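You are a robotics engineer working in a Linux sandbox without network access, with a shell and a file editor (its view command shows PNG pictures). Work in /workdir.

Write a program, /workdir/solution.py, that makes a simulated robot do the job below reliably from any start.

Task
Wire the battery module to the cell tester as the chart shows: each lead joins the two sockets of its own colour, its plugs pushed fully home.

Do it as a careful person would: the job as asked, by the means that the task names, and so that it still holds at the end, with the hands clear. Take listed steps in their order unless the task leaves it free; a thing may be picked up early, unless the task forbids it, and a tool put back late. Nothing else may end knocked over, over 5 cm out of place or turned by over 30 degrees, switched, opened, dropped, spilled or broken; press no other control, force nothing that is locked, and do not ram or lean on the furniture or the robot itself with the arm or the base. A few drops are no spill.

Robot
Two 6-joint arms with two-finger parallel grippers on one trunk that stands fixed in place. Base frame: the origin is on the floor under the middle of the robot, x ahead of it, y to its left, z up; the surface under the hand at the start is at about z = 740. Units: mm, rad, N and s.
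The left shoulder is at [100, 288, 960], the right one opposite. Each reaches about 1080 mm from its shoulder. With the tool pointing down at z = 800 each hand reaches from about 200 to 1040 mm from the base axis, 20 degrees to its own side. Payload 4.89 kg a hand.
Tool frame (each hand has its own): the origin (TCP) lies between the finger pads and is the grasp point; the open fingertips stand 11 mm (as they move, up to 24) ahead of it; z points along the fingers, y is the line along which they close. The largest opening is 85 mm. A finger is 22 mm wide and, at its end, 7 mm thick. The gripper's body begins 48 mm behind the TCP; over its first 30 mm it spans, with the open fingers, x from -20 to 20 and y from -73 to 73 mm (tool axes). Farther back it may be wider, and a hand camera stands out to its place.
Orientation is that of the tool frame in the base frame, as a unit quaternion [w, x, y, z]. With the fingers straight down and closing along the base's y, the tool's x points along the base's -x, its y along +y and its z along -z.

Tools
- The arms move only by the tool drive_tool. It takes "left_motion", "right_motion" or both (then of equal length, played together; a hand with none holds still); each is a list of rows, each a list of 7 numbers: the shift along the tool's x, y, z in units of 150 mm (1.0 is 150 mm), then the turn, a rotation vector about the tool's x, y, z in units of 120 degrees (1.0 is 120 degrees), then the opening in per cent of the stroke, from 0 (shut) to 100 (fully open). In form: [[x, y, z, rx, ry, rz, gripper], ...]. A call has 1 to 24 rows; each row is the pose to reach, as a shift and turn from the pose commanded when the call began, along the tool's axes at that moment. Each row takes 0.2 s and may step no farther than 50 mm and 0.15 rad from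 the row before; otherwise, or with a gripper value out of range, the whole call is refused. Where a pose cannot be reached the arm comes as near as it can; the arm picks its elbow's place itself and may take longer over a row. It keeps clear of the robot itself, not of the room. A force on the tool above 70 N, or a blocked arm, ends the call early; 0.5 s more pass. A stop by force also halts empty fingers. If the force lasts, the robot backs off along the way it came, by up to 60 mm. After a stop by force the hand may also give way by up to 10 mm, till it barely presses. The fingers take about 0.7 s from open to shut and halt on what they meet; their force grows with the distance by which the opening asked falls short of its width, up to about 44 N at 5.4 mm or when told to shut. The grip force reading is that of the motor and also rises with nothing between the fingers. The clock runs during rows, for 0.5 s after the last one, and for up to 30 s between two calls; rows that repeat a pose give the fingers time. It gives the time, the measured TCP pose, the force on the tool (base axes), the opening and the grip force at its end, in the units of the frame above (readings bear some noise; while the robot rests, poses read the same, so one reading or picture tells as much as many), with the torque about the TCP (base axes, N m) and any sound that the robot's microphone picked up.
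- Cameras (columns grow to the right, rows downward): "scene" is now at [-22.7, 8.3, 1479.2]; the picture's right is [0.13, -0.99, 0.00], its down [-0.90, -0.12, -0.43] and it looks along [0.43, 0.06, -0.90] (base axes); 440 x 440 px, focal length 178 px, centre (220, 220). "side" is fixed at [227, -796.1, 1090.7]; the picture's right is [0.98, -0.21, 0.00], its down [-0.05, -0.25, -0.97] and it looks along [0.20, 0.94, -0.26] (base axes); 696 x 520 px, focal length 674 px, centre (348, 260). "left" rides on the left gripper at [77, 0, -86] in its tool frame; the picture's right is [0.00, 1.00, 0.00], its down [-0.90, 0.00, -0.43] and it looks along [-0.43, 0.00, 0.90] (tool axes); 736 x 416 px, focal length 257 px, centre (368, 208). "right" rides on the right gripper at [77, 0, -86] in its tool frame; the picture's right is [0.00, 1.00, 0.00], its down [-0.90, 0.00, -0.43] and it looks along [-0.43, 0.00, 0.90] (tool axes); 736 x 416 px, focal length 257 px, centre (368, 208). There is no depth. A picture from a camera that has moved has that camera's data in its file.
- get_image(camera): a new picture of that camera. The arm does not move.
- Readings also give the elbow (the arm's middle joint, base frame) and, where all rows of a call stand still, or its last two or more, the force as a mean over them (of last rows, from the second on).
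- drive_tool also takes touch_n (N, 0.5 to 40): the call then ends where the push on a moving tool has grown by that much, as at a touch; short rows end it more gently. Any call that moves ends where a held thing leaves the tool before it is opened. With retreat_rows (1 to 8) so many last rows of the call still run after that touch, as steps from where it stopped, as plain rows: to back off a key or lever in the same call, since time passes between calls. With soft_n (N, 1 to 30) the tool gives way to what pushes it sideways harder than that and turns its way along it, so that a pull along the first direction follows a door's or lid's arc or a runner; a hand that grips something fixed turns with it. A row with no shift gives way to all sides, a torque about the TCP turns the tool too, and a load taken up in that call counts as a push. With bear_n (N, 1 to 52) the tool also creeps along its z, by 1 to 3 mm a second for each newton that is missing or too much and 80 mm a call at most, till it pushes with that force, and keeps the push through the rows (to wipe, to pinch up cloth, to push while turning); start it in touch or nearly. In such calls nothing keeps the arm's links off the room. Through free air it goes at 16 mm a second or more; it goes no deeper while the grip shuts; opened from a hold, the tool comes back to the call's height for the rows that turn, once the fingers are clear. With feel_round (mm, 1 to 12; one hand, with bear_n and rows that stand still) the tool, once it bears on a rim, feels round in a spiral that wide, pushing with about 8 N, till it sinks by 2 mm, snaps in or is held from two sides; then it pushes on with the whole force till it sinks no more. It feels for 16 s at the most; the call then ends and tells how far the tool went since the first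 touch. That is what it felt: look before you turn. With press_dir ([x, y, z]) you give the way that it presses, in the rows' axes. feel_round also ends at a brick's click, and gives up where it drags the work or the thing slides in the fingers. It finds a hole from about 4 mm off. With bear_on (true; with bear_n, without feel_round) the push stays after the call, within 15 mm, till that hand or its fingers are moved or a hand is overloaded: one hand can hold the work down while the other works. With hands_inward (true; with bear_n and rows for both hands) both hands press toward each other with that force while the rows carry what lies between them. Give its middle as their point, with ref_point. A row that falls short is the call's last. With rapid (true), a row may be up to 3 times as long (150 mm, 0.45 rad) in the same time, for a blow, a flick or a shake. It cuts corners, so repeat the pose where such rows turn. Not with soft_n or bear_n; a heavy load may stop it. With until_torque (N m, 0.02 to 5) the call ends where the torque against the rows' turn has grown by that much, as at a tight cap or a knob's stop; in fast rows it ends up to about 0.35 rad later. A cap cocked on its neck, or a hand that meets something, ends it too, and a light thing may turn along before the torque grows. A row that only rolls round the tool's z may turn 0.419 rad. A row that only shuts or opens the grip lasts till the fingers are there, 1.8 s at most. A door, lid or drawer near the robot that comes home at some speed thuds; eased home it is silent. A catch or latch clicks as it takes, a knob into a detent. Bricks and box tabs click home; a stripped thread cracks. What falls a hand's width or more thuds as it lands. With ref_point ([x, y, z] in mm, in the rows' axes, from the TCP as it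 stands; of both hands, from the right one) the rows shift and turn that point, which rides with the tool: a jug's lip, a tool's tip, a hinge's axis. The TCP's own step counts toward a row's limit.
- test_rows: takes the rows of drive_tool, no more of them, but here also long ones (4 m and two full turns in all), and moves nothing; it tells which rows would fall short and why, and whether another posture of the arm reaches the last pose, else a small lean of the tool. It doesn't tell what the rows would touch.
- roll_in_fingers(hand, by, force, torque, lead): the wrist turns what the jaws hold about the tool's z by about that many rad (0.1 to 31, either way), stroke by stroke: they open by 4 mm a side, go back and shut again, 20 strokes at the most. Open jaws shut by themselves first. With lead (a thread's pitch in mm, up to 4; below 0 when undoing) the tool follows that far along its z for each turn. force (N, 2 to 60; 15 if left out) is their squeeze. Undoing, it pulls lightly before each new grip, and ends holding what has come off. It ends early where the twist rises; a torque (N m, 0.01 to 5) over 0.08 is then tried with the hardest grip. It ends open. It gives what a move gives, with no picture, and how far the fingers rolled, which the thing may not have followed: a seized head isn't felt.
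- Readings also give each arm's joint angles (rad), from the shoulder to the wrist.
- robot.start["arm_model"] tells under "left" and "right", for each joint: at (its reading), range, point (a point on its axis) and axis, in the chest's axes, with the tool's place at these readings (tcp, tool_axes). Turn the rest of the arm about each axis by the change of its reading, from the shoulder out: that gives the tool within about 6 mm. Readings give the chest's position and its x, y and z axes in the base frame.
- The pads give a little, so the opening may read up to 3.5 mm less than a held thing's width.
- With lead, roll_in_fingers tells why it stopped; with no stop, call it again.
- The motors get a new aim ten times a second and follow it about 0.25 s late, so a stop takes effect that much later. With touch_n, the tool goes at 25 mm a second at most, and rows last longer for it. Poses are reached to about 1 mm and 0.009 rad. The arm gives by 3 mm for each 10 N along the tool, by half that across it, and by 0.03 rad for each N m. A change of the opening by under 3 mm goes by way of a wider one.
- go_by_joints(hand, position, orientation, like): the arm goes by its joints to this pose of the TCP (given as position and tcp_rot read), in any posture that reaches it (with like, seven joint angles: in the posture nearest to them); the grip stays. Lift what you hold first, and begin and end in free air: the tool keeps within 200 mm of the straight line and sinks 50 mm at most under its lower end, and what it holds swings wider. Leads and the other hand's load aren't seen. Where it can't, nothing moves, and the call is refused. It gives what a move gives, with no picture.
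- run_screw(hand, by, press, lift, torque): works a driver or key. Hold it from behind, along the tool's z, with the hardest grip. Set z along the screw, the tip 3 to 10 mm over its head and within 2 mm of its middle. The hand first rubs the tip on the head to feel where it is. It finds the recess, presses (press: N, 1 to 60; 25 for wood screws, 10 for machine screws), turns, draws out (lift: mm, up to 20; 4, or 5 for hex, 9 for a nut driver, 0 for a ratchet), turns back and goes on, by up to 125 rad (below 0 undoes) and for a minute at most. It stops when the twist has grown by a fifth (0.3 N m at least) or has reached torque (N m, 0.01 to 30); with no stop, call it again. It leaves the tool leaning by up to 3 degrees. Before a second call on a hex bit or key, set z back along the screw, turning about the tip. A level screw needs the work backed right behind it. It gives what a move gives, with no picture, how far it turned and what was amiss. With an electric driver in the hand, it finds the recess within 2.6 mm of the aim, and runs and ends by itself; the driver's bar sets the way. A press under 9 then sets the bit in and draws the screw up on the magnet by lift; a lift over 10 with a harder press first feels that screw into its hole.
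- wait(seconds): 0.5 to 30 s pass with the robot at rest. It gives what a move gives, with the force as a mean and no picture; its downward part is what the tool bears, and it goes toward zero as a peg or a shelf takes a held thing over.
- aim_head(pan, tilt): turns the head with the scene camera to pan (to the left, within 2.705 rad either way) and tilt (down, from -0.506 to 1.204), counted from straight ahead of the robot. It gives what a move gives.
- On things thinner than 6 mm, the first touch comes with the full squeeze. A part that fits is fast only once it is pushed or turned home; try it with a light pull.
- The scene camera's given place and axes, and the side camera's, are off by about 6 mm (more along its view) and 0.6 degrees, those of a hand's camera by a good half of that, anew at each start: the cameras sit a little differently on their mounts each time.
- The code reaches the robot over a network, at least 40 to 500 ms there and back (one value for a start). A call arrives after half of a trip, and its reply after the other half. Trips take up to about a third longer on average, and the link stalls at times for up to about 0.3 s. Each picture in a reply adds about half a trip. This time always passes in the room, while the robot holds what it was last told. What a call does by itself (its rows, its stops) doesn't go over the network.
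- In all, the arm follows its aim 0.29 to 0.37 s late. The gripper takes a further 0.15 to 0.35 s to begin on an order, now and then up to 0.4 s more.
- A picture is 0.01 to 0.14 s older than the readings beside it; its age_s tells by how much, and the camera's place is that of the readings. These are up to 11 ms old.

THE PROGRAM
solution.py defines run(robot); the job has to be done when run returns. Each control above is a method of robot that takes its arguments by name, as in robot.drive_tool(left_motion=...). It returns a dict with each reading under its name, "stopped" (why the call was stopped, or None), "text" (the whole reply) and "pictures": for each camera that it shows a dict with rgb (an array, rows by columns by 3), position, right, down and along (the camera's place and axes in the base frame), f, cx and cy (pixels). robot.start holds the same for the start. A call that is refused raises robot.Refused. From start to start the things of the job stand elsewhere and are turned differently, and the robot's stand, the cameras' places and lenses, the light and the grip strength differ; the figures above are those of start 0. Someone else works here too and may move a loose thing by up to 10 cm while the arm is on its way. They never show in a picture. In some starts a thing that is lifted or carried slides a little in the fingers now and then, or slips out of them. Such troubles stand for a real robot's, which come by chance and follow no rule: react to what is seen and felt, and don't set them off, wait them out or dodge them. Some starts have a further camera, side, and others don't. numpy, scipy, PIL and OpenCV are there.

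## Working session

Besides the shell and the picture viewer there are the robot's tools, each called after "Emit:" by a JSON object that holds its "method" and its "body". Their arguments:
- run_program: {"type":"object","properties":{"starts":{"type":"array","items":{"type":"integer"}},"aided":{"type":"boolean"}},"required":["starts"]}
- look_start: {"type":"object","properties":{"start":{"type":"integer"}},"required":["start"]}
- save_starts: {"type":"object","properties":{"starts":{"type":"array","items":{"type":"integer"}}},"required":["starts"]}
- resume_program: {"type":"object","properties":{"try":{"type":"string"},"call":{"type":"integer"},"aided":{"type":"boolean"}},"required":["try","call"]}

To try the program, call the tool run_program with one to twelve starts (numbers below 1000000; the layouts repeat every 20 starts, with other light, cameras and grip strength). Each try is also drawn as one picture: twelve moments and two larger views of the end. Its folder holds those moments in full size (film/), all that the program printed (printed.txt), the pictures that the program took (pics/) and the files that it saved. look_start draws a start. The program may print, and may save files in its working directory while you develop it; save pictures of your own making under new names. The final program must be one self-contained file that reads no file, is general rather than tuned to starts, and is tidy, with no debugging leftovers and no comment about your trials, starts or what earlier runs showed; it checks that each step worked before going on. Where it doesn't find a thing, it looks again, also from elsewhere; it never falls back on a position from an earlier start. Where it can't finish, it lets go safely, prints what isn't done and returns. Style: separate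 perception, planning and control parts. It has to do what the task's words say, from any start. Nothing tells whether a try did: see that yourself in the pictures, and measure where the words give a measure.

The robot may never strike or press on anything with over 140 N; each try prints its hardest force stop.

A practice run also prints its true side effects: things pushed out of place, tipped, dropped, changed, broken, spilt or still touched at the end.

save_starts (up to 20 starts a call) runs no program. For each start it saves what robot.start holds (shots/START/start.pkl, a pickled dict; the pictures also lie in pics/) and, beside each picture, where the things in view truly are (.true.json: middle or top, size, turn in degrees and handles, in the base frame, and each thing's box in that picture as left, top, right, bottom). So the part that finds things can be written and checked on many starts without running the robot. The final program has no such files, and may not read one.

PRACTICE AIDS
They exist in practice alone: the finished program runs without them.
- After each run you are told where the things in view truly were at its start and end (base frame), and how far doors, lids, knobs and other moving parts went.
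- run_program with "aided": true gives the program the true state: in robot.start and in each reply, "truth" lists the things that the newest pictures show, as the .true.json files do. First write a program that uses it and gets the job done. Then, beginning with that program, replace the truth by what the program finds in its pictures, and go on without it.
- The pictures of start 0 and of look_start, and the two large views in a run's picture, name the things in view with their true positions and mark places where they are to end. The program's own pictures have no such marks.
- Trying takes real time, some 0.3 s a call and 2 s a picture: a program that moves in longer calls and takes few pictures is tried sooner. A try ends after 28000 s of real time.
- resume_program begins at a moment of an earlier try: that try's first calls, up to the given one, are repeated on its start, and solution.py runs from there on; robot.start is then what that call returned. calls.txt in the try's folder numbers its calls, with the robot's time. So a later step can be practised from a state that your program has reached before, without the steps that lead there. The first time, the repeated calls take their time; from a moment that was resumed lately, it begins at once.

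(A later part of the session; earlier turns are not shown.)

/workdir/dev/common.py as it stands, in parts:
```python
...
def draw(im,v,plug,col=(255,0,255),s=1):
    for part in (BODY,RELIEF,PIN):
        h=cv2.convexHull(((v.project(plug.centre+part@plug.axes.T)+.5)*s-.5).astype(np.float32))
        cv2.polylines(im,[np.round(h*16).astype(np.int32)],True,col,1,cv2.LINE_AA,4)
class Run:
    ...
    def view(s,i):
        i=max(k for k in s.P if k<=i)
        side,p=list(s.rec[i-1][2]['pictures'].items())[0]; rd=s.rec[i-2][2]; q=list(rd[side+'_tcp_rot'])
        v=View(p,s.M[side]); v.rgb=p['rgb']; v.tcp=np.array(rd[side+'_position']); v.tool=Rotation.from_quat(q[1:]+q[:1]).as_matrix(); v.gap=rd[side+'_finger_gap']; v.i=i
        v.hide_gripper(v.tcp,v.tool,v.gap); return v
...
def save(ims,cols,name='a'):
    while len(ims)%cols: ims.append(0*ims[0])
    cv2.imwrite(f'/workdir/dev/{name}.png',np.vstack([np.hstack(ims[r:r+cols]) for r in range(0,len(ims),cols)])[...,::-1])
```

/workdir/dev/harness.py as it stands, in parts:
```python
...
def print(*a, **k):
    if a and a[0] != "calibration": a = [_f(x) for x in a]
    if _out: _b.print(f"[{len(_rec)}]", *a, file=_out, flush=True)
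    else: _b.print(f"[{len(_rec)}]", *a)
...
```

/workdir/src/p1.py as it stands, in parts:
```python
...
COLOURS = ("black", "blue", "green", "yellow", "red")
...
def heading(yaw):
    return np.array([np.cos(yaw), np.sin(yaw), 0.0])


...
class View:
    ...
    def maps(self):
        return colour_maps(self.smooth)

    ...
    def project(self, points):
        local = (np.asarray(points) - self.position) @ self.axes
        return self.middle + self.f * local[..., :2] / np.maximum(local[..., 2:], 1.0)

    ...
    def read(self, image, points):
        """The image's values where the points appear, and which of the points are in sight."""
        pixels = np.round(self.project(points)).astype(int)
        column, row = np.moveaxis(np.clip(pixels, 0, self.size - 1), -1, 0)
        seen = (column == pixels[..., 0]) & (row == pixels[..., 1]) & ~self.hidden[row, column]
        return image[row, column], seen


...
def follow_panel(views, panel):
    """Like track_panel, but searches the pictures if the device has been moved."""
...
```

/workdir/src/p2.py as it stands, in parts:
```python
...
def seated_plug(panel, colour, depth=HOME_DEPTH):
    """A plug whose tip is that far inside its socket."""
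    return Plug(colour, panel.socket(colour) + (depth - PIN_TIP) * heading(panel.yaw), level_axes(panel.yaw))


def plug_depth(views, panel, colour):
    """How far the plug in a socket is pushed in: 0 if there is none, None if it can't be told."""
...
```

```bash
cd /workdir && cat src/p3.py
```

```text
# ------------------------------------------------------------------------------------------------
# Planning
# ------------------------------------------------------------------------------------------------

GRASP_TILT = np.radians(12)
PLUG_OPENING = 20.0
CABLE_OPENING = 15.0
WIDEST_YAW = np.radians(125)


@dataclass
class Hold:
    """How a plug sits in the fingers: its centre in tool axes, and the tilt that makes it level."""
    colour: str
    offset: np.ndarray
    tilt: float

    @classmethod
    def of(cls, plug, position, axes):
        pin = axes.T @ plug.axes[:, 0]
        return cls(plug.colour, axes.T @ (plug.centre - position) * [1, 0, 1], np.arctan2(pin[2], -pin[0]))

    def plug(self, position, axes):
        return Plug(self.colour, position + axes @ self.offset, axes @ tool_axes(0, self.tilt).T)

    def pose_for(self, plug):
        """The tool's pose that puts the plug level at another plug's place and yaw."""
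        axes = tool_axes(plug.yaw, self.tilt)
        return plug.centre - axes @ self.offset, axes


@dataclass
class Pull:
    """Grip a cable at spot, lift it, carry it to goal while turning by turn, and lay it down."""
    spot: np.ndarray
    yaw: float
    lift: float
    goal: np.ndarray
    turn: float


class Belt:
    """The part of the bench that finished cables hang over."""

    def __init__(self, survey, colours):
        points = []
        for colour in colours:
            sockets = np.array([panel.socket(colour) for panel in survey.panels])
            cloud = survey.cloud(colour)[0]
            near = np.linalg.norm(cloud[:, None] - sockets, axis=2).sum(1) < LEAD_LENGTH + 50
            crowd = cKDTree(cloud).query_ball_point(cloud, 10.0, return_length=True) >= 5
            points += [sockets, cloud[near & crowd]]
        self.outline = cv2.convexHull(np.vstack(points)[:, :2].astype(np.float32)) if points else None

    def clearance(self, point):
        """How far outside the belt a point is; negative inside."""
        if self.outline is None:
            return np.inf
        return -cv2.pointPolygonTest(self.outline, (float(point[0]), float(point[1])), True)


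def lead_order(places, panels):
    """Leads in the middle first, before cables cover them; last the one with the longest loop."""
    middle = np.mean([panel.centre for panel in panels], 0)
    last = min(COLOURS, key=lambda c: np.linalg.norm(panels[0].socket(c) - panels[1].socket(c)))
    return sorted(COLOURS, key=lambda c: (c == last, abs(places.get(c, middle)[1] - middle[1])))


def next_connection(plugs, devices, panels):
    """The left plug goes to the left device, so the lead doesn't twist; the longer way first."""
    pairs = zip(sorted(plugs, key=lambda p: -p.centre[1]), sorted(devices, key=lambda d: -panels[d].centre[1]))
    return max(pairs, key=lambda pair: abs((pair[0].centre - panels[pair[1]].socket(pair[0].colour))[1]))


def plug_grasp(plug, bench_z, raised=0.0):
    """The tool's pose with the fingertips astride a plug's body."""
    tilt = GRASP_TILT + plug.pitch
    axes = tool_axes(plug.yaw, tilt)
    tips = plug.point(-1.0)
    tips[2] = max(tips[2] - 3.5, bench_z + 1.3 + FINGER_HALF_WIDTH * abs(np.sin(tilt))) + raised
    return tips - FINGER_REACH * axes[:, 2], axes


def cable_grasp(spot, yaw, bench_z):
    return np.array([*spot[:2], max(spot[2] - 8.0, bench_z - 0.5) + FINGER_REACH]), tool_axes(yaw)


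def hand_clears_devices(position, axes, panels):
    fingers = lattice([-11, 11], [-18, 18], [FINGER_REACH, 0])
    links = lattice([-20, 20], [-42, 0, 42], [-20, -40])
    body = lattice([-20, 20], [-66, -33, 33, 66], [-62, -80])
    wrist = np.array([[*(39 * spoke), z] for spoke in circle(12) for z in (-75, -95, -120)])
    camera = lattice([55, 100], [-46, 0, 46], [-68, -100])
    hand = np.vstack([part.reshape(-1, 3) for part in (fingers, links, body, wrist, camera)])
    return not any(panel.covers(position + hand @ axes.T, 4.0).any() for panel in panels)


def finger_space(position, axes, opening):
    """Points that the fingers pass on their way down, and how far to the side each one lies."""
    yaw = bearing(axes[:, 1]) - np.pi / 2
    lean = axes[:, 2] @ heading(yaw)
    local = lattice(np.arange(-25.0, 26, 2), np.arange(-30.0, 31, 2), np.arange(0.0, 56, 2)).reshape(-1, 3)
    ahead, aside, above = local.T
    local = local[(abs(aside) <= opening / 2 + 8 + 0.2 * above) & (above >= lean * ahead - 1.5)
                  & (ahead <= 12 + max(-lean, 0) * above) & (ahead >= -12 - max(lean, 0) * above)]
    return position + FINGER_REACH * axes[:, 2] + local @ level_axes(yaw).T, abs(local[:, 1])


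def other_colours(colour):
    return [c for c in COLOURS if c != colour]


def can_reach_plug(plug, survey):
    return (plug.misfit < 0.3 and abs(plug.yaw) < WIDEST_YAW and abs(plug.pitch) < 0.45
            and hand_clears_devices(*plug_grasp(plug, survey.bench_z), survey.panels))


def free_plug_grasp(plug, survey):
    """A grasp with nothing in the fingers' way and no cable over the plug, or None."""
    over = lattice(np.arange(-20.0, 38, 2), np.arange(-6.0, 7, 2), np.arange(9.0, 56, 2)).reshape(-1, 3)
    over = plug.place(over[:, :1] * [1, 0, 0]) + (over * [0, 1, 1]) @ level_axes(plug.yaw).T
    covered = survey.occupied(over, other_colours(plug.colour)).sum()
    for raised in (0.0, 3.5):
        grasp = plug_grasp(plug, survey.bench_z, raised)
        points, aside = finger_space(*grasp, PLUG_OPENING)
        covered + survey.occupied(points[aside > 9]).sum() and print("  clutter", raised, covered, survey.occupied(points[aside > 9]).sum())  # dev
        if covered + survey.occupied(points[aside > 9]).sum() < 8:
            return grasp
    return None


def cable_is_free(survey, colour, spot, yaw):
    grasp = cable_grasp(spot, yaw, survey.bench_z)
    points, _ = finger_space(*grasp, CABLE_OPENING)
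    points = points[points[:, 2] > survey.bench_z + 1]
    return hand_clears_devices(*grasp, survey.panels) and survey.occupied(points, other_colours(colour)).sum() < 4


def cable_spots(survey, plug):
    """Straight, free stretches of a plug's cable: place, way to the plug and distance along."""
    points, along = survey.trace(plug)
    for distance in np.arange(42.0, 260.0, 6.0):
        stretch = abs(along - distance) < 13
        if stretch.sum() < 7 or np.ptp(along[stretch]) < 18:
            continue
        slope, spot = np.polyfit(along[stretch] - distance, points[stretch], 1)
        scatter = (points[stretch] - spot) @ leftward(bearing(slope))
        if scatter.std() < 2.0 and np.hypot(*slope[:2]) > 0.6:
            if cable_is_free(survey, plug.colour, spot, wrap(2 * bearing(slope)) / 2):
                yield spot, bearing(-slope), distance


def place_cost(survey, belt, colour, centre, yaw):
    """How bad a place is for a plug to lie: under the belt, off the mat or on other things."""
    patch = centre + lattice(np.arange(-30.0, 40, 4), np.arange(-24.0, 25, 4), [0.0]).reshape(-1, 3) @ level_axes(yaw).T
    patch[:, 2] = survey.bench_z + 3
    inside = max(16 - belt.clearance(centre + PIN_TIP * heading(yaw)), 34 - belt.clearance(centre), 0)
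    near_device = any(panel.covers(centre, 70.0) for panel in survey.panels)
    return (inside + 250 * survey.occupied(patch, other_colours(colour)).mean()
            + 150 * np.mean(~survey.on_mat(patch)) + 40 * near_device)


def within_reach_of(anchors, point, length):
    return all(np.linalg.norm((point - anchor)[:2]) < length for anchor in anchors)


def plan_pull(survey, belt, plug, anchors, under_belt, failed_spots):
    """Draw a plug into the open by its cable; anchors are the sockets that hold the lead's other end."""
    def rank(stretch):
        tried = any(np.linalg.norm(stretch[0] - spot) < 15 for spot in failed_spots)
        return tried, under_belt * -min(belt.clearance(stretch[0]), 22.0)

    for spot, yaw, distance in sorted(cable_spots(survey, plug), key=rank):
        if under_belt and belt.clearance(spot) < 0 and not failed_spots:
            continue
        turn = np.clip(yaw, -1.0, 1.0) - yaw if distance < 80 else 0.0
        turn = float(np.clip(turn, -1.6, 1.6))
        options = []
        for way, length in itertools.product(np.radians(np.arange(-90, 91, 15)), np.arange(30.0, 200.0, 15.0)):
            goal = spot - length * heading(way)
            if not within_reach_of(anchors, goal, LEAD_LENGTH - distance - 25) or goal[0] < 235:
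                continue
            carried = level_axes(turn) @ (plug.centre - spot)
            trailing = bearing(carried + plug.centre - goal)
            centre = goal + np.linalg.norm(carried) * heading(trailing)
            cost = place_cost(survey, belt, plug.colour, centre, trailing) + 8 * abs(way) + 0.05 * length
            options.append((cost + max(25 - belt.clearance(goal), 0) * 3, goal))
        if options:
            goal = min(options, key=lambda option: option[0])[1]
            grip_yaw = wrap(2 * (yaw + turn / 2)) / 2 - turn / 2
            lift = 14.0 if belt.clearance(spot) > 14 else survey.bench_z + 72 - spot[2]
            return Pull(spot, grip_yaw, lift, goal, turn)
    return None


def plan_rest(survey, belt, plug, anchors):
    """A free place on the mat near a plug, to lay it down again."""
    yaw = float(np.clip(plug.yaw, -1.0, 1.0))
    places = plug.centre + lattice(np.arange(-150.0, 31, 15), np.arange(-90.0, 91, 15), [0.0]).reshape(-1, 3)
    places = [p for p in places if p[0] > 260 and within_reach_of(anchors, p, LEAD_LENGTH - 70)] + [plug.centre]
    place = min(places, key=lambda p: place_cost(survey, belt, plug.colour, p, yaw)
                + 0.05 * np.linalg.norm(p - plug.centre))
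    return Plug(plug.colour, np.array([*place[:2], survey.bench_z + BODY_HALF[2]]), level_axes(yaw))
```

```bash
cd /workdir && cat src/p4.py
```

```text
# ------------------------------------------------------------------------------------------------
# Control
# ------------------------------------------------------------------------------------------------

TRAVEL_HEIGHT = 905.0
CARRY_HEIGHT = 27.0


class Trouble(Exception):
    """A step didn't work; the hand lets go, backs off and looks again."""


class Arm:
    """One arm with its gripper and camera. aim is the commanded pose, position the measured one."""

    def __init__(self, robot, side):
        self.robot, self.side = robot, side
        self.sign = 1 if side == "left" else -1
        self.mount = None
        self._read(robot.start)
        self.aim, self.aim_axes = self.position, self.axes
        self.opening = min(self.gap, 85.0) if self.gap > 14 else 0.0

    def _read(self, reply):
        self.position = np.array(reply[self.side + "_position"], float)
        w, x, y, z = reply[self.side + "_tcp_rot"]
        self.axes = Rotation.from_quat([x, y, z, w]).as_matrix()
        self.force = np.array(reply[self.side + "_force"], float)
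        self.gap = float(reply[self.side + "_finger_gap"])

    def drive(self, position=None, axes=None, opening=None, step=45.0, hold=0, loaded=False, **options):
        """Go straight to a pose, by step a row; returns why the move was stopped, or None."""
        goal = self.aim if position is None else np.asarray(position, float)
        goal_axes = self.aim_axes if axes is None else axes
        self.opening = self.opening if opening is None else opening
        while True:
            shift = self.aim_axes.T @ (goal - self.aim)
            turn = Rotation.from_matrix(self.aim_axes.T @ goal_axes).as_rotvec()
            count = int(np.ceil(max(np.linalg.norm(shift) / step, np.linalg.norm(turn) / 0.14, 1)))
            shares = np.minimum(np.arange(1, min(count + hold, 24) + 1) / count, 1.0)
            rows = [[*(shift * s / 150), *(turn * s / np.radians(120)), self.opening / 0.85] for s in shares]
            reply = self.robot.drive_tool(**{self.side + "_motion": np.array(rows).tolist()}, **options)
            self._read(reply)
            if reply["stopped"] or "bear_n" in options:
                self.aim, self.aim_axes = self.position, self.axes
                return reply["stopped"]
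            self.aim = self.aim + self.aim_axes @ shift * shares[-1]
            self.aim_axes = self.aim_axes @ Rotation.from_rotvec(turn * shares[-1]).as_matrix()
            if shares[-1] == 1:
                break
        if not loaded:
            error = self.position - self.aim
            drift = Rotation.from_matrix(self.axes @ self.aim_axes.T).as_rotvec()
            if np.linalg.norm(error) > 8 or np.linalg.norm(drift) > 0.08:
                self.aim, self.aim_axes = self.position, self.axes
                return "the pose is out of reach"
            self.aim = self.aim + 0.4 * error
            self.aim_axes = Rotation.from_rotvec(0.3 * drift).as_matrix() @ self.aim_axes
        return None

    def move(self, *pose, **options):
        stopped = self.drive(*pose, **options)
        if stopped:
            raise Trouble(stopped)

    def creep(self, position, axes=None, step=5.0):
        """A slow move that ends in Trouble if the tool meets or tugs at anything."""
        self.move(position, axes, step=step, touch_n=4.0)

    def settle_at(self, position, axes, tolerance=0.7):
        for _ in range(4):
            self.move(position, axes, step=6)
            if np.all(abs(self.position - position) < tolerance):
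                break

    def grip(self, opening):
        self.drive(opening=opening, hold=1, loaded=True)

    def rise(self, height=TRAVEL_HEIGHT):
        """Go straight up, feeling for a hooked cable on the first part."""
        if self.aim[2] < 850:
            self.creep([*self.aim[:2], min(height, 850.0)], step=8)
        if self.aim[2] < height - 5:
            self.move([*self.aim[:2], height])

    def travel(self, position, axes, opening=None):
        """Go to a pose by way of a height that clears the devices."""
        self.rise()
        yaws = [bearing(a[:, 1]) - np.pi / 2 for a in (self.aim_axes, axes)]
        above = np.array([*position[:2], max(position[2], TRAVEL_HEIGHT)])
        if abs(wrap(yaws[0]) - wrap(yaws[1])) > 2.8:
            self.move((self.aim + above) / 2, tool_axes())
        self.move(above, axes, opening=opening)
        if position[2] < TRAVEL_HEIGHT:
            self.move(position, axes, step=20)

    def park(self):
        self.rise(950.0)
        self.move([380, 540 * self.sign, 1040], tool_axes(), opening=85.0)

    def look(self):
        self._read(self.robot.wait(seconds=0.5))
        view = View(self.robot.get_image(camera=self.side)["pictures"][self.side], self.mount)
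        view.hide_gripper(self.position, self.axes, self.gap)
        return view

    def holds_plug(self):
        return 9.5 < self.gap < 13.8


class Job:
    """The wiring job: what is known of the bench, and the steps that change it."""

    def __init__(self, robot):
        self.robot = robot
        self.arms = [Arm(robot, "left"), Arm(robot, "right")]
        self.arm = None
        self.panels = []
        self.bench_z = BENCH_Z
        self.places = {}
        self.seated = set()
        self.on_top = set()
        self.failed_spots = []

    @property
    def middle(self):
        return np.mean([panel.centre for panel in self.panels], 0)

    def use(self, arm):
        if self.arm not in (None, arm):
            self.arm.park()
        self.arm = arm

    def use_nearer_arm(self, *points):
        def effort(arm):
            farthest = max(np.hypot(point[0] - 60, point[1] - 420 * arm.sign) for point in points)
            return farthest - 110 * (arm is self.arm)

        self.use(min(self.arms, key=effort))

    # -- Looking

    def set_up(self):
        """Calibrate each hand's camera on the device on its side, and find the leads."""
        for arm in self.arms:
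            arm.park()
        for arm in self.arms:
            self.use(arm)
            self.panels.append(self.calibrate_camera())
        self.bench_z = self.middle[2] - SOCKET_HEIGHT
        found = {colour: [] for colour in COLOURS}
        for arm in self.arms[::-1]:
            self.use(arm)
            survey = self.survey(self.middle[1] + 150 * arm.sign)
            for colour in COLOURS:
                found[colour] += [plug.centre for plug in survey.loose_plugs(colour)[:2] if plug.misfit < 0.2]
        self.places = {colour: np.mean(centres, 0) for colour, centres in found.items() if centres}

    def calibrate_camera(self):
        arm = self.arm
        for x, y in itertools.product((410, 340, 480), (100, 0, 200, -100)):
            arm.travel([x, y * arm.sign, 980], tool_axes(0, 0.3), 85.0)
            panels = find_panels(arm.look(), BENCH_Z + SOCKET_HEIGHT)
            if len(panels) != 2:
                continue
            panel = max(panels, key=lambda p: arm.sign * p.centre[1])
            views = []
            for back, aside, up, *angles in ((120, 0, 150, 0, 15, 0), (90, 45, 95, -32, 20, 0),
                                             (100, 0, 80, 0, 42, 22), (90, -45, 95, 32, 20, 0),
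                                             (100, 0, 80, 0, 42, -22), (75, 0, 60, 0, 20, 0),
                                             (95, 0, 110, 0, 0, 0)):
                arm.move(panel.centre + level_axes(panel.yaw) @ [-back, aside, up],
                         tool_axes(*(np.radians(angles) + [panel.yaw, 0, 0])))
                views.append(arm.look())
            solved = calibrate(views, panel)
            if solved is not None:
                arm.mount, panel = solved
                return panel
        raise Trouble("the module and the tester weren't found")

    def survey(self, y):
        """Look at the bench round y from three places, and update the devices' poses."""
        views = []
        for back, aside, up, tilt in ((170, 55, 145, 0), (170, -55, 145, 0), (235, 0, 122, 10)):
            position = [self.middle[0] - back, y + aside * self.arm.sign, self.middle[2] + up]
            self.arm.travel(position, tool_axes(0, np.radians(tilt)), 85.0)
            views.append(self.arm.look())
        for device, panel in enumerate(self.panels):
            follow = follow_panel if abs(panel.centre[1] - y) < 200 else track_panel
            found = follow(views, panel)
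            if found is not None and np.linalg.norm(found.centre - panel.centre) > 2:
                print("  device moved", device, found.centre - panel.centre, found.yaw - panel.yaw)  # dev
                self.panels[device] = found
        return Survey(views, self.panels, self.bench_z)

    def find_ends(self, colour):
        """Survey where a lead was last seen, then elsewhere, until its loose plugs show."""
        last = np.clip(self.places.get(colour, self.middle)[1] - self.middle[1], -240, 240)
        for offset in (last, *sorted((-240, 0, 240), key=lambda offset: abs(offset - last))):
            self.use_nearer_arm(self.middle + [-150, offset, 0])
            survey = self.survey(self.middle[1] + offset)
            plugs = survey.loose_plugs(colour)
            print("ends", colour, *[(*p.centre, p.yaw, p.pitch, p.misfit) for p in plugs])  # dev
            if len(plugs) != len(self.open_devices(colour)):
                for device in (0, 1):
                    self.note_depth(survey.views, device, colour)
            wanted = len(self.open_devices(colour))
            if len(plugs) >= wanted:
                return survey, plugs[:wanted]
        raise Trouble("a plug wasn't found")

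    def note_depth(self, views, device, colour):
        """Note from pictures whether a socket holds its plug; returns how far that is in, or None."""
        depth = plug_depth(views, self.panels[device], colour)
        if depth:
            self.seated.add((colour, device))
        elif depth is not None:
            self.seated.discard((colour, device))
        return depth

    def open_devices(self, colour):
        return [device for device in (0, 1) if (colour, device) not in self.seated]

    def anchors(self, colour):
        return [panel.socket(colour) for device, panel in enumerate(self.panels) if (colour, device) in self.seated]

    # -- Handling cables and plugs

    def draw_out(self, survey, belt, plug):
        """Move a plug that can't be picked into the open, by its cable."""
        pull = plan_pull(survey, belt, plug, self.anchors(plug.colour), plug.colour not in self.on_top,
                         self.failed_spots)
        print("pull", plug.centre, belt.clearance(plug.centre), pull and (*pull.spot, pull.yaw, pull.lift, *pull.goal[:2], pull.turn))  # dev
        self.failed_spots.append(plug.centre if pull is None else pull.spot)
        if pull is None:
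            raise Trouble("the cable has no free stretch")
        self.use_nearer_arm(pull.spot, pull.goal)
        arm = self.arm
        position, axes = cable_grasp(pull.spot, pull.yaw, self.bench_z)
        arm.travel([*position[:2], self.bench_z + 100], axes, CABLE_OPENING)
        survey.views.append(arm.look())
        if not cable_is_free(survey, plug.colour, pull.spot, pull.yaw):
            raise Trouble("something lies beside the cable")
        arm.move(position + 8 * UP, axes, step=12)
        if arm.drive(position, axes, step=2, touch_n=3.0, loaded=True):
            arm.move(arm.aim + 0.5 * UP, loaded=True)
        arm.grip(0.0)
        print("  cable", arm.gap, arm.position - position)  # dev
        if not 0.9 < arm.gap < 5.0:
            raise Trouble("the fingers missed the cable")
        arm.creep(arm.aim + pull.lift * UP)
        arm.creep([*pull.goal[:2], arm.aim[2]], tool_axes(pull.yaw + pull.turn))
        arm.drive([*pull.goal[:2], self.bench_z + FINGER_REACH + 3], step=6, touch_n=3.0)
        arm.grip(CABLE_OPENING)
        arm.rise()
        self.failed_spots.clear()

    def pick(self, survey, plug):
        """Grip a plug where it lies; None if a closer look shows something in the way."""
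        arm = self.arm
        position, axes = plug_grasp(plug, self.bench_z)
        arm.travel([*position[:2], self.bench_z + 100], axes, PLUG_OPENING)
        near = arm.look()
        survey.views.append(near)
        lying = Plug(plug.colour, np.array([*plug.centre[:2], self.bench_z + BODY_HALF[2]]), level_axes(plug.yaw))
        free, lying = fit_plug(survey.views, plug, ANY_POSE), fit_plug([near], lying, ON_BENCH)
        if free is None or lying is None:
            raise Trouble("the plug is out of sight")
        flat = free.centre[2] - lying.centre[2] < 2.5 and abs(free.pitch) < 0.11
        seen = lying if flat else fit_plug([near], free, (1, 1, 0, 0, 0, 0))
        print("pick", plug.colour, lying.centre[:2], lying.yaw, lying.misfit, "free", free.centre - lying.centre, free.pitch, free.misfit, flat)  # dev
        if seen is None or seen.misfit > 0.3 or np.linalg.norm(seen.centre - plug.centre) > 8:
            raise Trouble("the plug is no longer where it was")
        grasp = free_plug_grasp(seen, survey)
        if grasp is None:
            return None
        position, axes = grasp
        arm.move(position + 16 * UP, axes, step=15)
        arm.drive(position, axes, step=4, touch_n=4.0)
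        if arm.position[2] > position[2] + 5:
            raise Trouble("the fingers met something on the way down")
        arm.grip(0.0)
        hold = Hold.of(seen, arm.position, arm.axes)
        print("  grip", arm.gap, arm.position - position)  # dev
        if not arm.holds_plug():
            raise Trouble("the fingers didn't close on the plug alone")
        return hold

    def socket_pose(self, hold, device, depth):
        return hold.pose_for(seated_plug(self.panels[device], hold.colour, depth))

    def carry(self, hold, device):
        """Bring the held plug in front of its socket, aiming by a fresh look at the device."""
        arm = self.arm
        position, axes = self.socket_pose(hold, device, -22)
        arm.creep([*arm.aim[:2], position[2] + CARRY_HEIGHT], step=8)
        for _ in range(3):
            position, axes = self.socket_pose(hold, device, -22)
            arm.creep(position + CARRY_HEIGHT * UP, axes, step=10)
            before, panel = self.panels[device], follow_panel([arm.look()], self.panels[device])
            if panel is None:
                raise Trouble("the sockets aren't where they were")
            print("  panel", (panel.centre - before.centre)[:2], panel.yaw - before.yaw)  # dev
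            self.panels[device] = panel
            if np.linalg.norm(panel.socket(hold.colour) - before.socket(hold.colour)) < 6:
                break
        arm.creep(*self.socket_pose(hold, device, -8), step=8)
        slip = slip_in_hand(arm.look(), hold.plug(arm.position, arm.axes))
        if abs(slip) > 2.5 or not arm.holds_plug():
            raise Trouble("the plug has slid in the fingers")

    def enter(self, hold, device):
        """Set the pin into its hole, feeling round for it if it meets the front instead."""
        arm = self.arm
        inward = heading(self.panels[device].yaw)
        at_front, axes = self.socket_pose(hold, device, 0)
        arm.settle_at(at_front - 3 * inward, axes)
        arm.move(at_front + 6 * inward, axes, step=3, loaded=True)
        print("  enter", (arm.position - at_front) @ level_axes(self.panels[device].yaw), arm.force)  # dev
        if -arm.force @ inward < 7.5:
            return
        arm.look()  # dev
        touched = arm.position
        arm.move(touched + 1.5 * inward, loaded=True)
        arm.drive(hold=1, bear_n=13.0, feel_round=5.0, press_dir=(axes.T @ inward).tolist())
        print("  felt", (arm.position - at_front) @ level_axes(self.panels[device].yaw), arm.force)  # dev
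        arm.look()  # dev
        if (arm.position - touched) @ inward < 8:
            arm.move(arm.position - 14 * inward, step=4)
            raise Trouble("the pin didn't find its hole")

    def push_home(self, hold, device):
        """Push the held plug on until it stands firm, and let it go."""
        arm = self.arm
        inward = heading(self.panels[device].yaw)
        way = (self.socket_pose(hold, device, HOME_DEPTH + 6)[0] - arm.aim) @ inward
        for length in (max(way, 5), 3, 4, 4):
            arm.move(arm.aim + length * inward, step=3, loaded=True)
            print("  push", (arm.position - self.socket_pose(hold, device, 0)[0]) @ inward, arm.force)  # dev
            if -arm.force @ inward > 16:
                break
        arm.move(arm.position, step=3, loaded=True)
        arm.grip(PLUG_OPENING)
        arm.rise(850.0)

    def push_again(self, colour, device, depth):
        """Grip a plug that stands out of its socket and push it home."""
        plug = seated_plug(self.panels[device], colour, depth)
        position, axes = plug_grasp(plug, self.bench_z)
        self.arm.travel(position + 45 * UP, axes, PLUG_OPENING)
        self.arm.creep(position, axes)
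        self.arm.grip(0.0)
        if not self.arm.holds_plug():
            raise Trouble("the fingers didn't close on the plug alone")
        self.push_home(Hold.of(plug, self.arm.position, self.arm.axes), device)

    def lay_down(self, hold, rest):
        """Take the held plug back to the bench and let it go."""
        arm = self.arm
        position, axes = hold.pose_for(rest)
        height = max(arm.aim[2], position[2] + SOCKET_HEIGHT + CARRY_HEIGHT - BODY_HALF[2])
        arm.creep([*arm.aim[:2], height])
        arm.creep([*position[:2], height], axes, step=10)
        arm.drive(position + UP, axes, step=5, touch_n=3.0)
        arm.grip(PLUG_OPENING)
        arm.rise()

    def let_go(self):
        """Open the fingers and rise; where a cable hangs on the hand, slip out sideways."""
        arm = self.arm
        if arm.opening < CABLE_OPENING:
            arm.grip(PLUG_OPENING)
        for aside in (15, -30, 15):
            low = arm.aim
            try:
                return arm.rise()
            except Trouble:
                arm.drive(low, step=6)
                arm.drive(low + [-8, aside, 0], opening=30.0, step=4, touch_n=3.0)
        return arm.rise()

    # -- The job

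    def work_on(self, colour):
        """One step toward having a lead wired: free a plug, or plug one in."""
        survey, plugs = self.find_ends(colour)
        if not plugs:
            return
        self.places[colour] = np.mean([plug.centre for plug in plugs], 0)
        belt = Belt(survey, [c for c in COLOURS if not self.open_devices(c)])
        for plug in plugs:
            covered = colour not in self.on_top and belt.clearance(plug.centre) < 12
            if covered or not can_reach_plug(plug, survey):
                self.draw_out(survey, belt, plug)
                return
        plug, device = next_connection(plugs, self.open_devices(colour), self.panels)
        self.use_nearer_arm(plug.centre, self.panels[device].socket(colour))
        hold = self.pick(survey, plug)
        if hold is None:
            self.draw_out(survey, belt, plug)
            return
        self.on_top.add(colour)
        try:
            self.carry(hold, device)
            self.enter(hold, device)
        except Trouble as trouble:
            print("!", trouble, self.arm.gap, self.arm.position, self.arm.force)  # dev
            self.arm.look()  # dev
            if self.arm.holds_plug():
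                self.lay_down(hold, plan_rest(survey, belt, plug, self.anchors(colour)))
            raise
        self.push_home(hold, device)
        self.seated.add((colour, device))
        view = self.arm.look()
        self.panels[device] = follow_panel([view], self.panels[device]) or self.panels[device]
        self.note_depth([view], device, colour)

    def attempt(self, step, *arguments):
        try:
            step(*arguments)
        except Trouble as trouble:
            print(f"Trying again: {trouble}")
            self.let_go()

    def wire_lead(self, colour):
        self.failed_spots.clear()
        for _ in range(12):
            if self.open_devices(colour):
                self.attempt(self.work_on, colour)

    def inspect(self, device):
        """Look at all five sockets of a device; returns the plugs that stand out, with their depths."""
        panel = self.panels[device]
        self.use_nearer_arm(panel.centre)
        views = []
        for aside in (35, -35):
            position = panel.centre + level_axes(panel.yaw) @ [-65, aside, 122]
            self.arm.travel(position, tool_axes(panel.yaw, 0.1), 85.0)
            views.append(self.arm.look())
        self.panels[device] = follow_panel(views, panel) or panel
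        depths = {colour: self.note_depth(views, device, colour) for colour in COLOURS}
        return [(colour, device, depth) for colour, depth in depths.items() if depth and depth < HOME_DEPTH - 2.5]

    def wire(self):
        """Wire, inspect and mend until all is right; returns what isn't done."""
        self.set_up()
        order = lead_order(self.places, self.panels)
        print(order, list(self.places))  # dev
        proud = []
        for _ in range(3):
            for plug in proud:
                self.attempt(self.push_again, *plug)
            for colour in order:
                self.wire_lead(colour)
            proud = self.inspect(0) + self.inspect(1)
            if len(self.seated) == 2 * len(COLOURS) and not proud:
                break
        self.survey(self.middle[1])  # dev
        print("panels", *[(*p.centre, p.yaw) for p in self.panels])  # dev
        return ([f"the {c} plug isn't in the {DEVICES[d]}" for c in COLOURS for d in self.open_devices(c)]
                + [f"the {c} plug isn't fully home in the {DEVICES[d]}" for c, d, _ in proud])


def run(robot):
    job = Job(robot)
    try:
        left_over = job.wire()
    except (Trouble, robot.Refused) as trouble:
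        left_over = [f"the wiring was given up: {trouble}"]
    try:
        if job.arm is not None:
            job.let_go()
            job.arm.park()
    except (Trouble, robot.Refused) as trouble:
        left_over.append(f"the hand isn't clear: {trouble}")
    print("Not done: " + "; ".join(left_over) if left_over else "All five leads are wired.")
```

```bash
cd /workdir && ls runs/007_start4 runs/007_start4/* | head -60; cat dev/chk.py; cat dev/common.py; cat dev/harness.py; cat dev/zoom.py; cat dev/rec.py
```

```text
runs/007_start4/calls.txt
runs/007_start4/film.png
runs/007_start4/out.txt
runs/007_start4/printed.txt
runs/007_start4/rec.pkl
runs/007_start4/solution.py

runs/007_start4:
calls.txt
film
film.png
out.txt
pics
printed.txt
rec.pkl
solution.py

runs/007_start4/film:
00_0s.png
01_35s.png
02_70s.png
03_117s.png
04_172s.png
05_242s.png
06_307s.png
07_427s.png
08_590s.png
09_734s.png
10_859s.png
11_984s.png

runs/007_start4/pics:
000_left.json
000_left.png
000_right.json
000_right.png
000_scene.json
000_scene.png
000_side.json
000_side.png
006_left.json
006_left.png
010_left.json
010_left.png
013_left.json
013_left.png
017_left.json
017_left.png
021_left.json
021_left.png
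024_left.json
024_left.png
028_left.json
028_left.png
032_left.json
032_left.png
038_right.json
038_right.png
042_right.json
042_right.png
# chk.py runprefix: digest of the logs
import sys,glob,re
for d in sorted(glob.glob(f'/workdir/runs/{sys.argv[1]}*'),key=lambda d:int(d.split('start')[-1])):
    L=open(d+'/out.txt').read().splitlines()
    dep=[re.findall(r'depth \w+ (\S+) (\S+)',l)[0] for l in L if ' depth ' in l][-10:]
    print('==',d.split('/')[-1],'picks',sum(' pick ' in l for l in L),'pulls',sum('] pull' in l for l in L),L[-1],'|',L[-2][:150]); print('   depths',*[a for a,b in dep],'worst misfit',max([b for a,b in dep],key=float,default=None))
    for l in L:
        if re.search(r'\] !|Trying|felt|False$|Traceback|Error|File "',l) or ('moved' in l and max(abs(float(x)) for x in re.search(r'\((.*)\)',l)[1].split())>6): print('  ',l[:170])
import pickle,time,sys,glob,json
for _f in (1,2,3,4): exec(compile(open(f'/workdir/src/p{_f}.py').read(),f'src/p{_f}.py','exec'))
np.set_printoptions(suppress=True,linewidth=200,legacy="1.25")
PIN = turned_part((14, 1.8), (27, 2.0), (32, 1.5), (PIN_TIP, 0.7))
def draw(im,v,plug,col=(255,0,255),s=1):
    for part in (BODY,RELIEF,PIN):
        h=cv2.convexHull(((v.project(plug.centre+part@plug.axes.T)+.5)*s-.5).astype(np.float32))
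        cv2.polylines(im,[np.round(h*16).astype(np.int32)],True,col,1,cv2.LINE_AA,4)
class Run:
    def __init__(s,d):
        d=glob.glob('/workdir/runs/'+d)[0] if not d.startswith('/') else d
        s.start,s.rec=pickle.load(open(d+'/rec.pkl','rb')); s.M={}; s.panels=[]
        import re
        cal=[np.array(re.search(r'calibration \d+ \[(.*)\]',l)[1].split(),float) for l in open(d+'/out.txt') if 'calibration' in l]
        for side,c,o in zip(('left','right'),cal[-2:],(('black','blue','green','yellow','red'),('black','red','blue','green','yellow'))):
            s.M[side]=c[4:]; s.panels.append(Panel(c[:3],c[3],o))
        s.P=[i+1 for i,r in enumerate(s.rec) if r[0]=='get_image']; s.bench=np.mean([p.centre[2] for p in s.panels])-45
    def view(s,i):
        i=max(k for k in s.P if k<=i)
        side,p=list(s.rec[i-1][2]['pictures'].items())[0]; rd=s.rec[i-2][2]; q=list(rd[side+'_tcp_rot'])
        v=View(p,s.M[side]); v.rgb=p['rgb']; v.tcp=np.array(rd[side+'_position']); v.tool=Rotation.from_quat(q[1:]+q[:1]).as_matrix(); v.gap=rd[side+'_finger_gap']; v.i=i
        v.hide_gripper(v.tcp,v.tool,v.gap); return v
    def survey(s,i,n=3):
        vs=[s.view(k) for k in [k for k in s.P if k<=i][-n:]]
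        return Survey(vs,[track_panel(vs,p) or p for p in s.panels],s.bench)
RGB={'black':(255,255,255),'blue':(0,255,255),'green':(160,255,0),'yellow':(255,150,0),'red':(255,0,200)}
def save(ims,cols,name='a'):
    while len(ims)%cols: ims.append(0*ims[0])
    cv2.imwrite(f'/workdir/dev/{name}.png',np.vstack([np.hstack(ims[r:r+cols]) for r in range(0,len(ims),cols)])[...,::-1])


# ---- dev harness
import pickle as _pk, builtins as _b, traceback as _tb, time as _tm, zlib as _z
_out = None
_rec = []
def _f(x):
    if isinstance(x, (float, np.floating)): return f"{x:.2f}".replace("0.", ".") if abs(x) < 1 else f"{x:.1f}" if abs(x) < 100 else f"{x:.0f}"
    if isinstance(x, (tuple, list, np.ndarray)): return "(" + " ".join(_f(y) for y in x) + ")"
    return str(x)
def print(*a, **k):
    if a and a[0] != "calibration": a = [_f(x) for x in a]
    if _out: _b.print(f"[{len(_rec)}]", *a, file=_out, flush=True)
    else: _b.print(f"[{len(_rec)}]", *a)
class _Rec:
    def __init__(s, r): s._r = r; s.start = r.start; s.Refused = r.Refused
    def __getattr__(s, n):
        def f(**k):
            o = getattr(s._r, n)(**k); _rec.append((n, k, o)); return o
        return f
_run = run
def run(robot):
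    global _out
    _out = open("out.txt", "w"); np.set_printoptions(suppress=True, linewidth=200, legacy="1.25")
    t = _tm.time()
    try: _run(_Rec(robot))
    except Exception: print(_tb.format_exc()); _b.print("CRASH")
    print("real", round(_tm.time() - t), "cpu", round(_tm.process_time()))
    _pk.dump((robot.start, _rec), open("rec.pkl", "wb"))
# zoom.py run cols calls... : the fingers, enlarged
exec(open('/workdir/dev/common.py').read())
R=Run(sys.argv[1]); ims=[]
for i in sys.argv[3:]:
    v=R.view(int(i)); c=v.project(v.tcp+v.tool@[0,0,20]).round().astype(int)
    im=(255*(v.rgb/255)**.8).astype(np.uint8)[c[1]-60:c[1]+90,c[0]-40:c[0]+40][::-1,::-1]
    im=cv2.resize(im,None,fx=3,fy=3,interpolation=cv2.INTER_CUBIC); cv2.putText(im,str(v.i),(5,18),0,.55,(255,0,255),2); ims.append(im)
save(ims,int(sys.argv[2]))
# usage: rec.py rundir cols scale idx...   (idx: call numbers of pictures, a:b for all in the range)
import sys,pickle,cv2,numpy as np
st,rec=pickle.load(open(sys.argv[1]+'/rec.pkl','rb'))
cols=int(sys.argv[2]); sc=float(sys.argv[3]); idx=[]
P=[i+1 for i,r in enumerate(rec) if r[0]=='get_image']
for a in sys.argv[4:]:
    if ':' in a: lo,hi=map(int,a.split(':')); idx+=[i for i in P if lo<=i<=hi]
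    else: idx.append(max(i for i in P if i<=int(a)))
ims=[]
for i in idx:
    c,p=list(rec[i-1][2]['pictures'].items())[0]
    im=p['rgb'][::-1,::-1,::-1] if c in('left','right') else p['rgb'][...,::-1]
    im=cv2.resize(im.copy(),(int(736*sc),int(416*sc)),interpolation=cv2.INTER_AREA if sc<1 else cv2.INTER_CUBIC)
    cv2.putText(im,f'{i} {c}',(5,18),0,.55,(255,0,255),2); ims.append(im)
while len(ims)%cols: ims.append(0*ims[0])
cv2.imwrite('/workdir/dev/a.png',np.vstack([np.hstack(ims[r:r+cols]) for r in range(0,len(ims),cols)]))
```

```bash
cd /workdir && cat runs/007_start4/printed.txt | head -30; F=$(find runs/007_start4 -name out.txt); cat $F | cut -c1-170 | head -220
```

```text
[26] calibration 32 [557.7061  81.2078 783.8404   0.0011  -1.4383   3.9666   3.5415  -0.0044   0.0061   0.0005] 0.069
[52] calibration 31 [ 558.4001 -167.4554  784.2352    0.0026    2.0951    0.9933   -5.9933   -0.0039   -0.0029   -0.0071] 0.077
[62]   device moved 0 (.21 2.4 .00) .00
[73]   device moved 0 (-.18 -2.4 .00) -.00
[73] (green yellow blue black red) (black blue green yellow red)
[84]   device moved 0 (.57 2.1 .00) .01
[84] ends green (441 -56.3 746 .07 .00 .04) (449 -168 745 .07 .01 .04)
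[88] pick green (441 -56.4) .07 .03 free (-.61 .08 .82) .01 .03 True
[91]   grip 12.2 (-.58 -.16 .20)
[95]   panel (.59 -.59) -.00
[98]   slip (.03 .53) .02
[102]   enter (5.5 -.47 .10) (-2.9 -2.7 1.5)
[103]   push 18.5 (-18.3 -4.9 4.6)
[108]   depth green 17.9 .03
[118] ends green (450 -162 746 -.86 .00 .04)
[122] pick green (451 -163) -.87 .03 free (-.54 .81 1.5) .02 .04 True
[125]   grip 11.9 (-.17 -.06 .40)
[129]   panel (-.37 .12) .00
[132]   slip (.92 .55) .03
[134]   enter (5.3 -.61 -.40) (-1.6 -2.8 -.60)
[135]   push 18.5 (-19.6 -2.0 2.4)
[140]   depth green 17.7 .03
[151] ends yellow (368 -322 744 -.04 -.03 .03) (370 -210 745 -.03 -.01 .04)
[155] pick yellow (370 -210) -.03 .03 free (-.04 .06 .31) .00 .03 True
[158]   grip 11.8 (-.93 .69 .60)
[163]   panel (.11 .46) .00
[166]   slip (.12 .31) .01
[168]   enter (5.4 -.63 .20) (-2.0 .10 .30)
[169]   push 18.2 (-20.6 -4.3 3.6)
[174]   depth yellow 18.1 .02
[184] ends yellow (378 -268 746 -1.6 .01 .04)
[188] pick yellow (378 -268) -1.6 .04 free (.09 -.08 .12) .02 .04 True
[191]   grip 12.0 (-.25 -.19 -.00)
[195]   panel (-.24 .27) .00
[198]   slip (.69 .73) .01
[200]   enter (5.4 -.36 -.20) (-2.0 -2.4 .40)
[201]   push 17.8 (-24.2 -2.7 8.1)
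[206]   depth yellow 18.1 .03
[217] ends blue (455 167 744 -.48 -.01 .02) (530 256 745 -.45 .02 .03)
[221] pick blue (454 167) -.48 .02 free (.44 .02 -.47) -.00 .02 True
[224]   grip 12.2 (-.16 .40 .10)
[229]   panel (-1.1 -1.2) -.00
[232]   slip (-.41 -1.0) .17
[234]   enter (5.6 .75 .00) (-2.3 4.1 .80)
[235]   push 19.0 (-14.5 6.6 3.2)
[236]   push 19.2 (-25.3 8.0 5.3)
[241]   depth blue 16.6 .03
[251] ends blue (473 194 746 1.3 -.13 .03)
[255] pick blue (473 194) 1.3 .03 free (.14 -.22 1.6) -.15 .03 False
[258]   grip 12.2 (-.07 -1.0 -.36)
[262]   panel (-2.1 -1.0) .01
[265]   slip (-.30 -1.0) .15
[267]   enter (4.9 .22 -.75) (-.70 .40 -2.0)
[268]   push 20.1 (-16.8 2.8 -.10)
[273]   depth blue 16.5 .04
[284] ends black (513 320 744 -.22 .05 .03) (483 159 744 -.45 .01 .03)
[288] pick black (482 159) -.45 .02 free (.46 -.01 -.64) .04 .02 True
[291]   grip 12.2 (-.04 -.85 .40)
[296]   panel (-.30 .64) .00
[299]   slip (-.45 -.92) .01
[302]   enter (6.2 .17 -.20) (-.20 1.1 .40)
[303]   push 19.8 (-13.8 3.9 1.9)
[304]   push 20.0 (-19.0 4.9 .00)
[309]   depth black 18.0 .02
[320] ends black (488 232 744 1.1 -.00 .04)
[324] pick black (488 231) 1.1 .04 free (.44 .87 -1.2) .03 .05 True
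[327]   grip 11.8 (-.01 .85 1.00)
[331]   panel (-.65 .44) .01
[334]   slip (1.2 -1.1) .02
[336]   enter (5.8 -.02 -.10) (-2.1 1.7 .00)
[337]   push 19.2 (-18.5 2.6 3.6)
[342]   depth black 18.1 .02
[353] ends red (376 -7.8 744 -.57 .02 .04) (432 86.9 744 -.60 -.02 .05)
[353] pull (432 86.9 744) -18.9 (394 114 743 -.62 14.0 304 114 .00)
[361]   cable 2.9 (-.68 .27 2.8)
[376] ends red (342 86.3 744 -.60 -.03 .04) (375 -6.7 745 -.46 -.01 .04)
[382] pick red (375 -5.6) -.46 .03 free (-.35 -.71 -.06) .03 .06 True
[385]   grip 11.9 (-.49 -.78 .60)
[389] ! the sockets aren't where they were 11.9 (496 -128 833) (1.2 .50 .20)
[397] Trying again: the sockets aren't where they were
[406]   device moved 1 (1.3 1.6 .00) .00
[406] ends red (360 -36.8 745 -.21 -.01 .04) (361 97.1 745 .32 -.01 .05)
[410] pick red (361 96.9) .33 .03 free (-.42 -.03 .83) .00 .04 True
[413]   grip 12.0 (1.1 -.63 -.10)
[417]   panel (1.3 1.4) .00
[420]   slip (-.23 .60) .01
[423]   enter (6.4 -.72 .60) (-2.8 -2.1 .70)
[424]   push 19.0 (-21.7 -3.4 7.1)
[429]   depth red 18.1 .03
[439] ends red (370 -62.6 745 -.78 .02 .04)
[443] pick red (370 -62.8) -.77 .03 free (.15 -.22 -.35) .03 .03 True
[446]   grip 12.2 (-.94 -.18 .40)
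[450] ! the sockets aren't where they were 12.2 (496 -128 833) (.80 -.50 -.40)
[458] Trying again: the sockets aren't where they were
[467] ends red (341 -80.2 746 -1.1 .02 .04)
[471] pick red (341 -80.0) -1.1 .03 free (.01 -.03 .20) .03 .04 True
[474]   grip 12.1 (-.93 -.35 -.10)
[478]   panel (-.33 -.58) .00
[481]   slip (.03 .62) .01
[483]   enter (5.4 -.49 -1.00) (-1.8 .20 -.40)
[484]   push 18.9 (-20.9 -2.3 4.9)
[489]   depth red 17.5 .03
[497]   depth black 17.8 .04
[497]   depth blue 16.1 .05
[497]   depth green 17.5 .03
[497]   depth yellow 18.3 .03
[497]   depth red 17.7 .03
[503]   depth black 17.5 .03
[503]   depth blue 14.9 .04
[503]   depth green 18.4 .03
[503]   depth yellow 18.3 .03
[503]   depth red 16.8 .04
[508]   push 17.1 (-24.4 -5.0 6.2)
[518]   push 15.5 (-28.6 -1.3 8.0)
[528]   depth black 17.9 .04
[528]   depth blue 15.9 .04
[528]   depth green 17.4 .03
[528]   depth yellow 18.4 .03
[528]   depth red 17.9 .03
[534]   depth black 17.7 .03
[534]   depth blue 13.8 .04
[534]   depth green 18.1 .03
[534]   depth yellow 18.0 .03
[534]   depth red 17.0 .04
[539]   push 16.3 (-25.3 -3.2 3.9)
[549]   push 14.7 (-28.4 -3.6 7.2)
[559]   depth black 17.8 .04
[559]   depth blue 15.5 .05
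[559]   depth green 17.4 .04
[559]   depth yellow 18.5 .03
[559]   depth red 17.9 .04
[565]   depth black 17.7 .03
[565]   depth blue 14.8 .04
[565]   depth green 18.1 .03
[565]   depth yellow 18.1 .03
[565]   depth red 17.2 .04
[574] panels (559 82.8 784 -.00) (558 -167 784 .00)
[576] Not done: the blue plug isn't fully home in the module; the blue plug isn't fully home in the tester
[576] real 821 cpu 74
```

```bash
cd /workdir && cat > dev/t6.py <<'E'
# t6.py run call device : overlay of depth fits
exec(open('/workdir/dev/common.py').read())
R=Run(sys.argv[1]); i=int(sys.argv[2]); d=int(sys.argv[3])
vs=[R.view(k) for k in [k for k in R.P if k<=i][-2:]]
panel=follow_panel(vs,R.panels[d]); print(panel.centre)
ims=[]
for v in vs:
    c=v.project(panel.centre-15*heading(panel.yaw)).round().astype(int)
    s=3
    im=cv2.resize(v.rgb,None,fx=s,fy=s,interpolation=cv2.INTER_CUBIC)
    mp=cv2.resize((255*np.dstack([v.maps['red']+v.maps['yellow']+v.maps['black']*.5,v.maps['green']+v.maps['yellow']+v.maps['black']*.5,v.maps['blue']+v.maps['black']*.5]).clip(0,1)).astype(np.uint8),None,fx=s,fy=s,interpolation=cv2.INTER_CUBIC)
    for col in COLOURS:
        draw(mp,v,seated_plug(panel,col),(255,255,255),s)
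    for m in (im,mp): ims.append(m[max(c[1]-40,0)*s:(c[1]+60)*s,(c[0]-160)*s:(c[0]+160)*s][::-1,::-1].copy())
for col in COLOURS: plug_depth(vs,panel,col)
save(ims,1)
E
python3 dev/t6.py 007_start4 565 1
```

```text
[ 557.95531771 -167.50088097  784.2352    ]
  depth black 17.719671909342484 0.026024050514500564
  depth blue 14.783920495741716 0.044175495514230965
  depth green 18.083401048952062 0.029870216689841595
  depth yellow 18.113601456069638 0.02844568367913972
  depth red 17.200932136319988 0.0426881166855239
```

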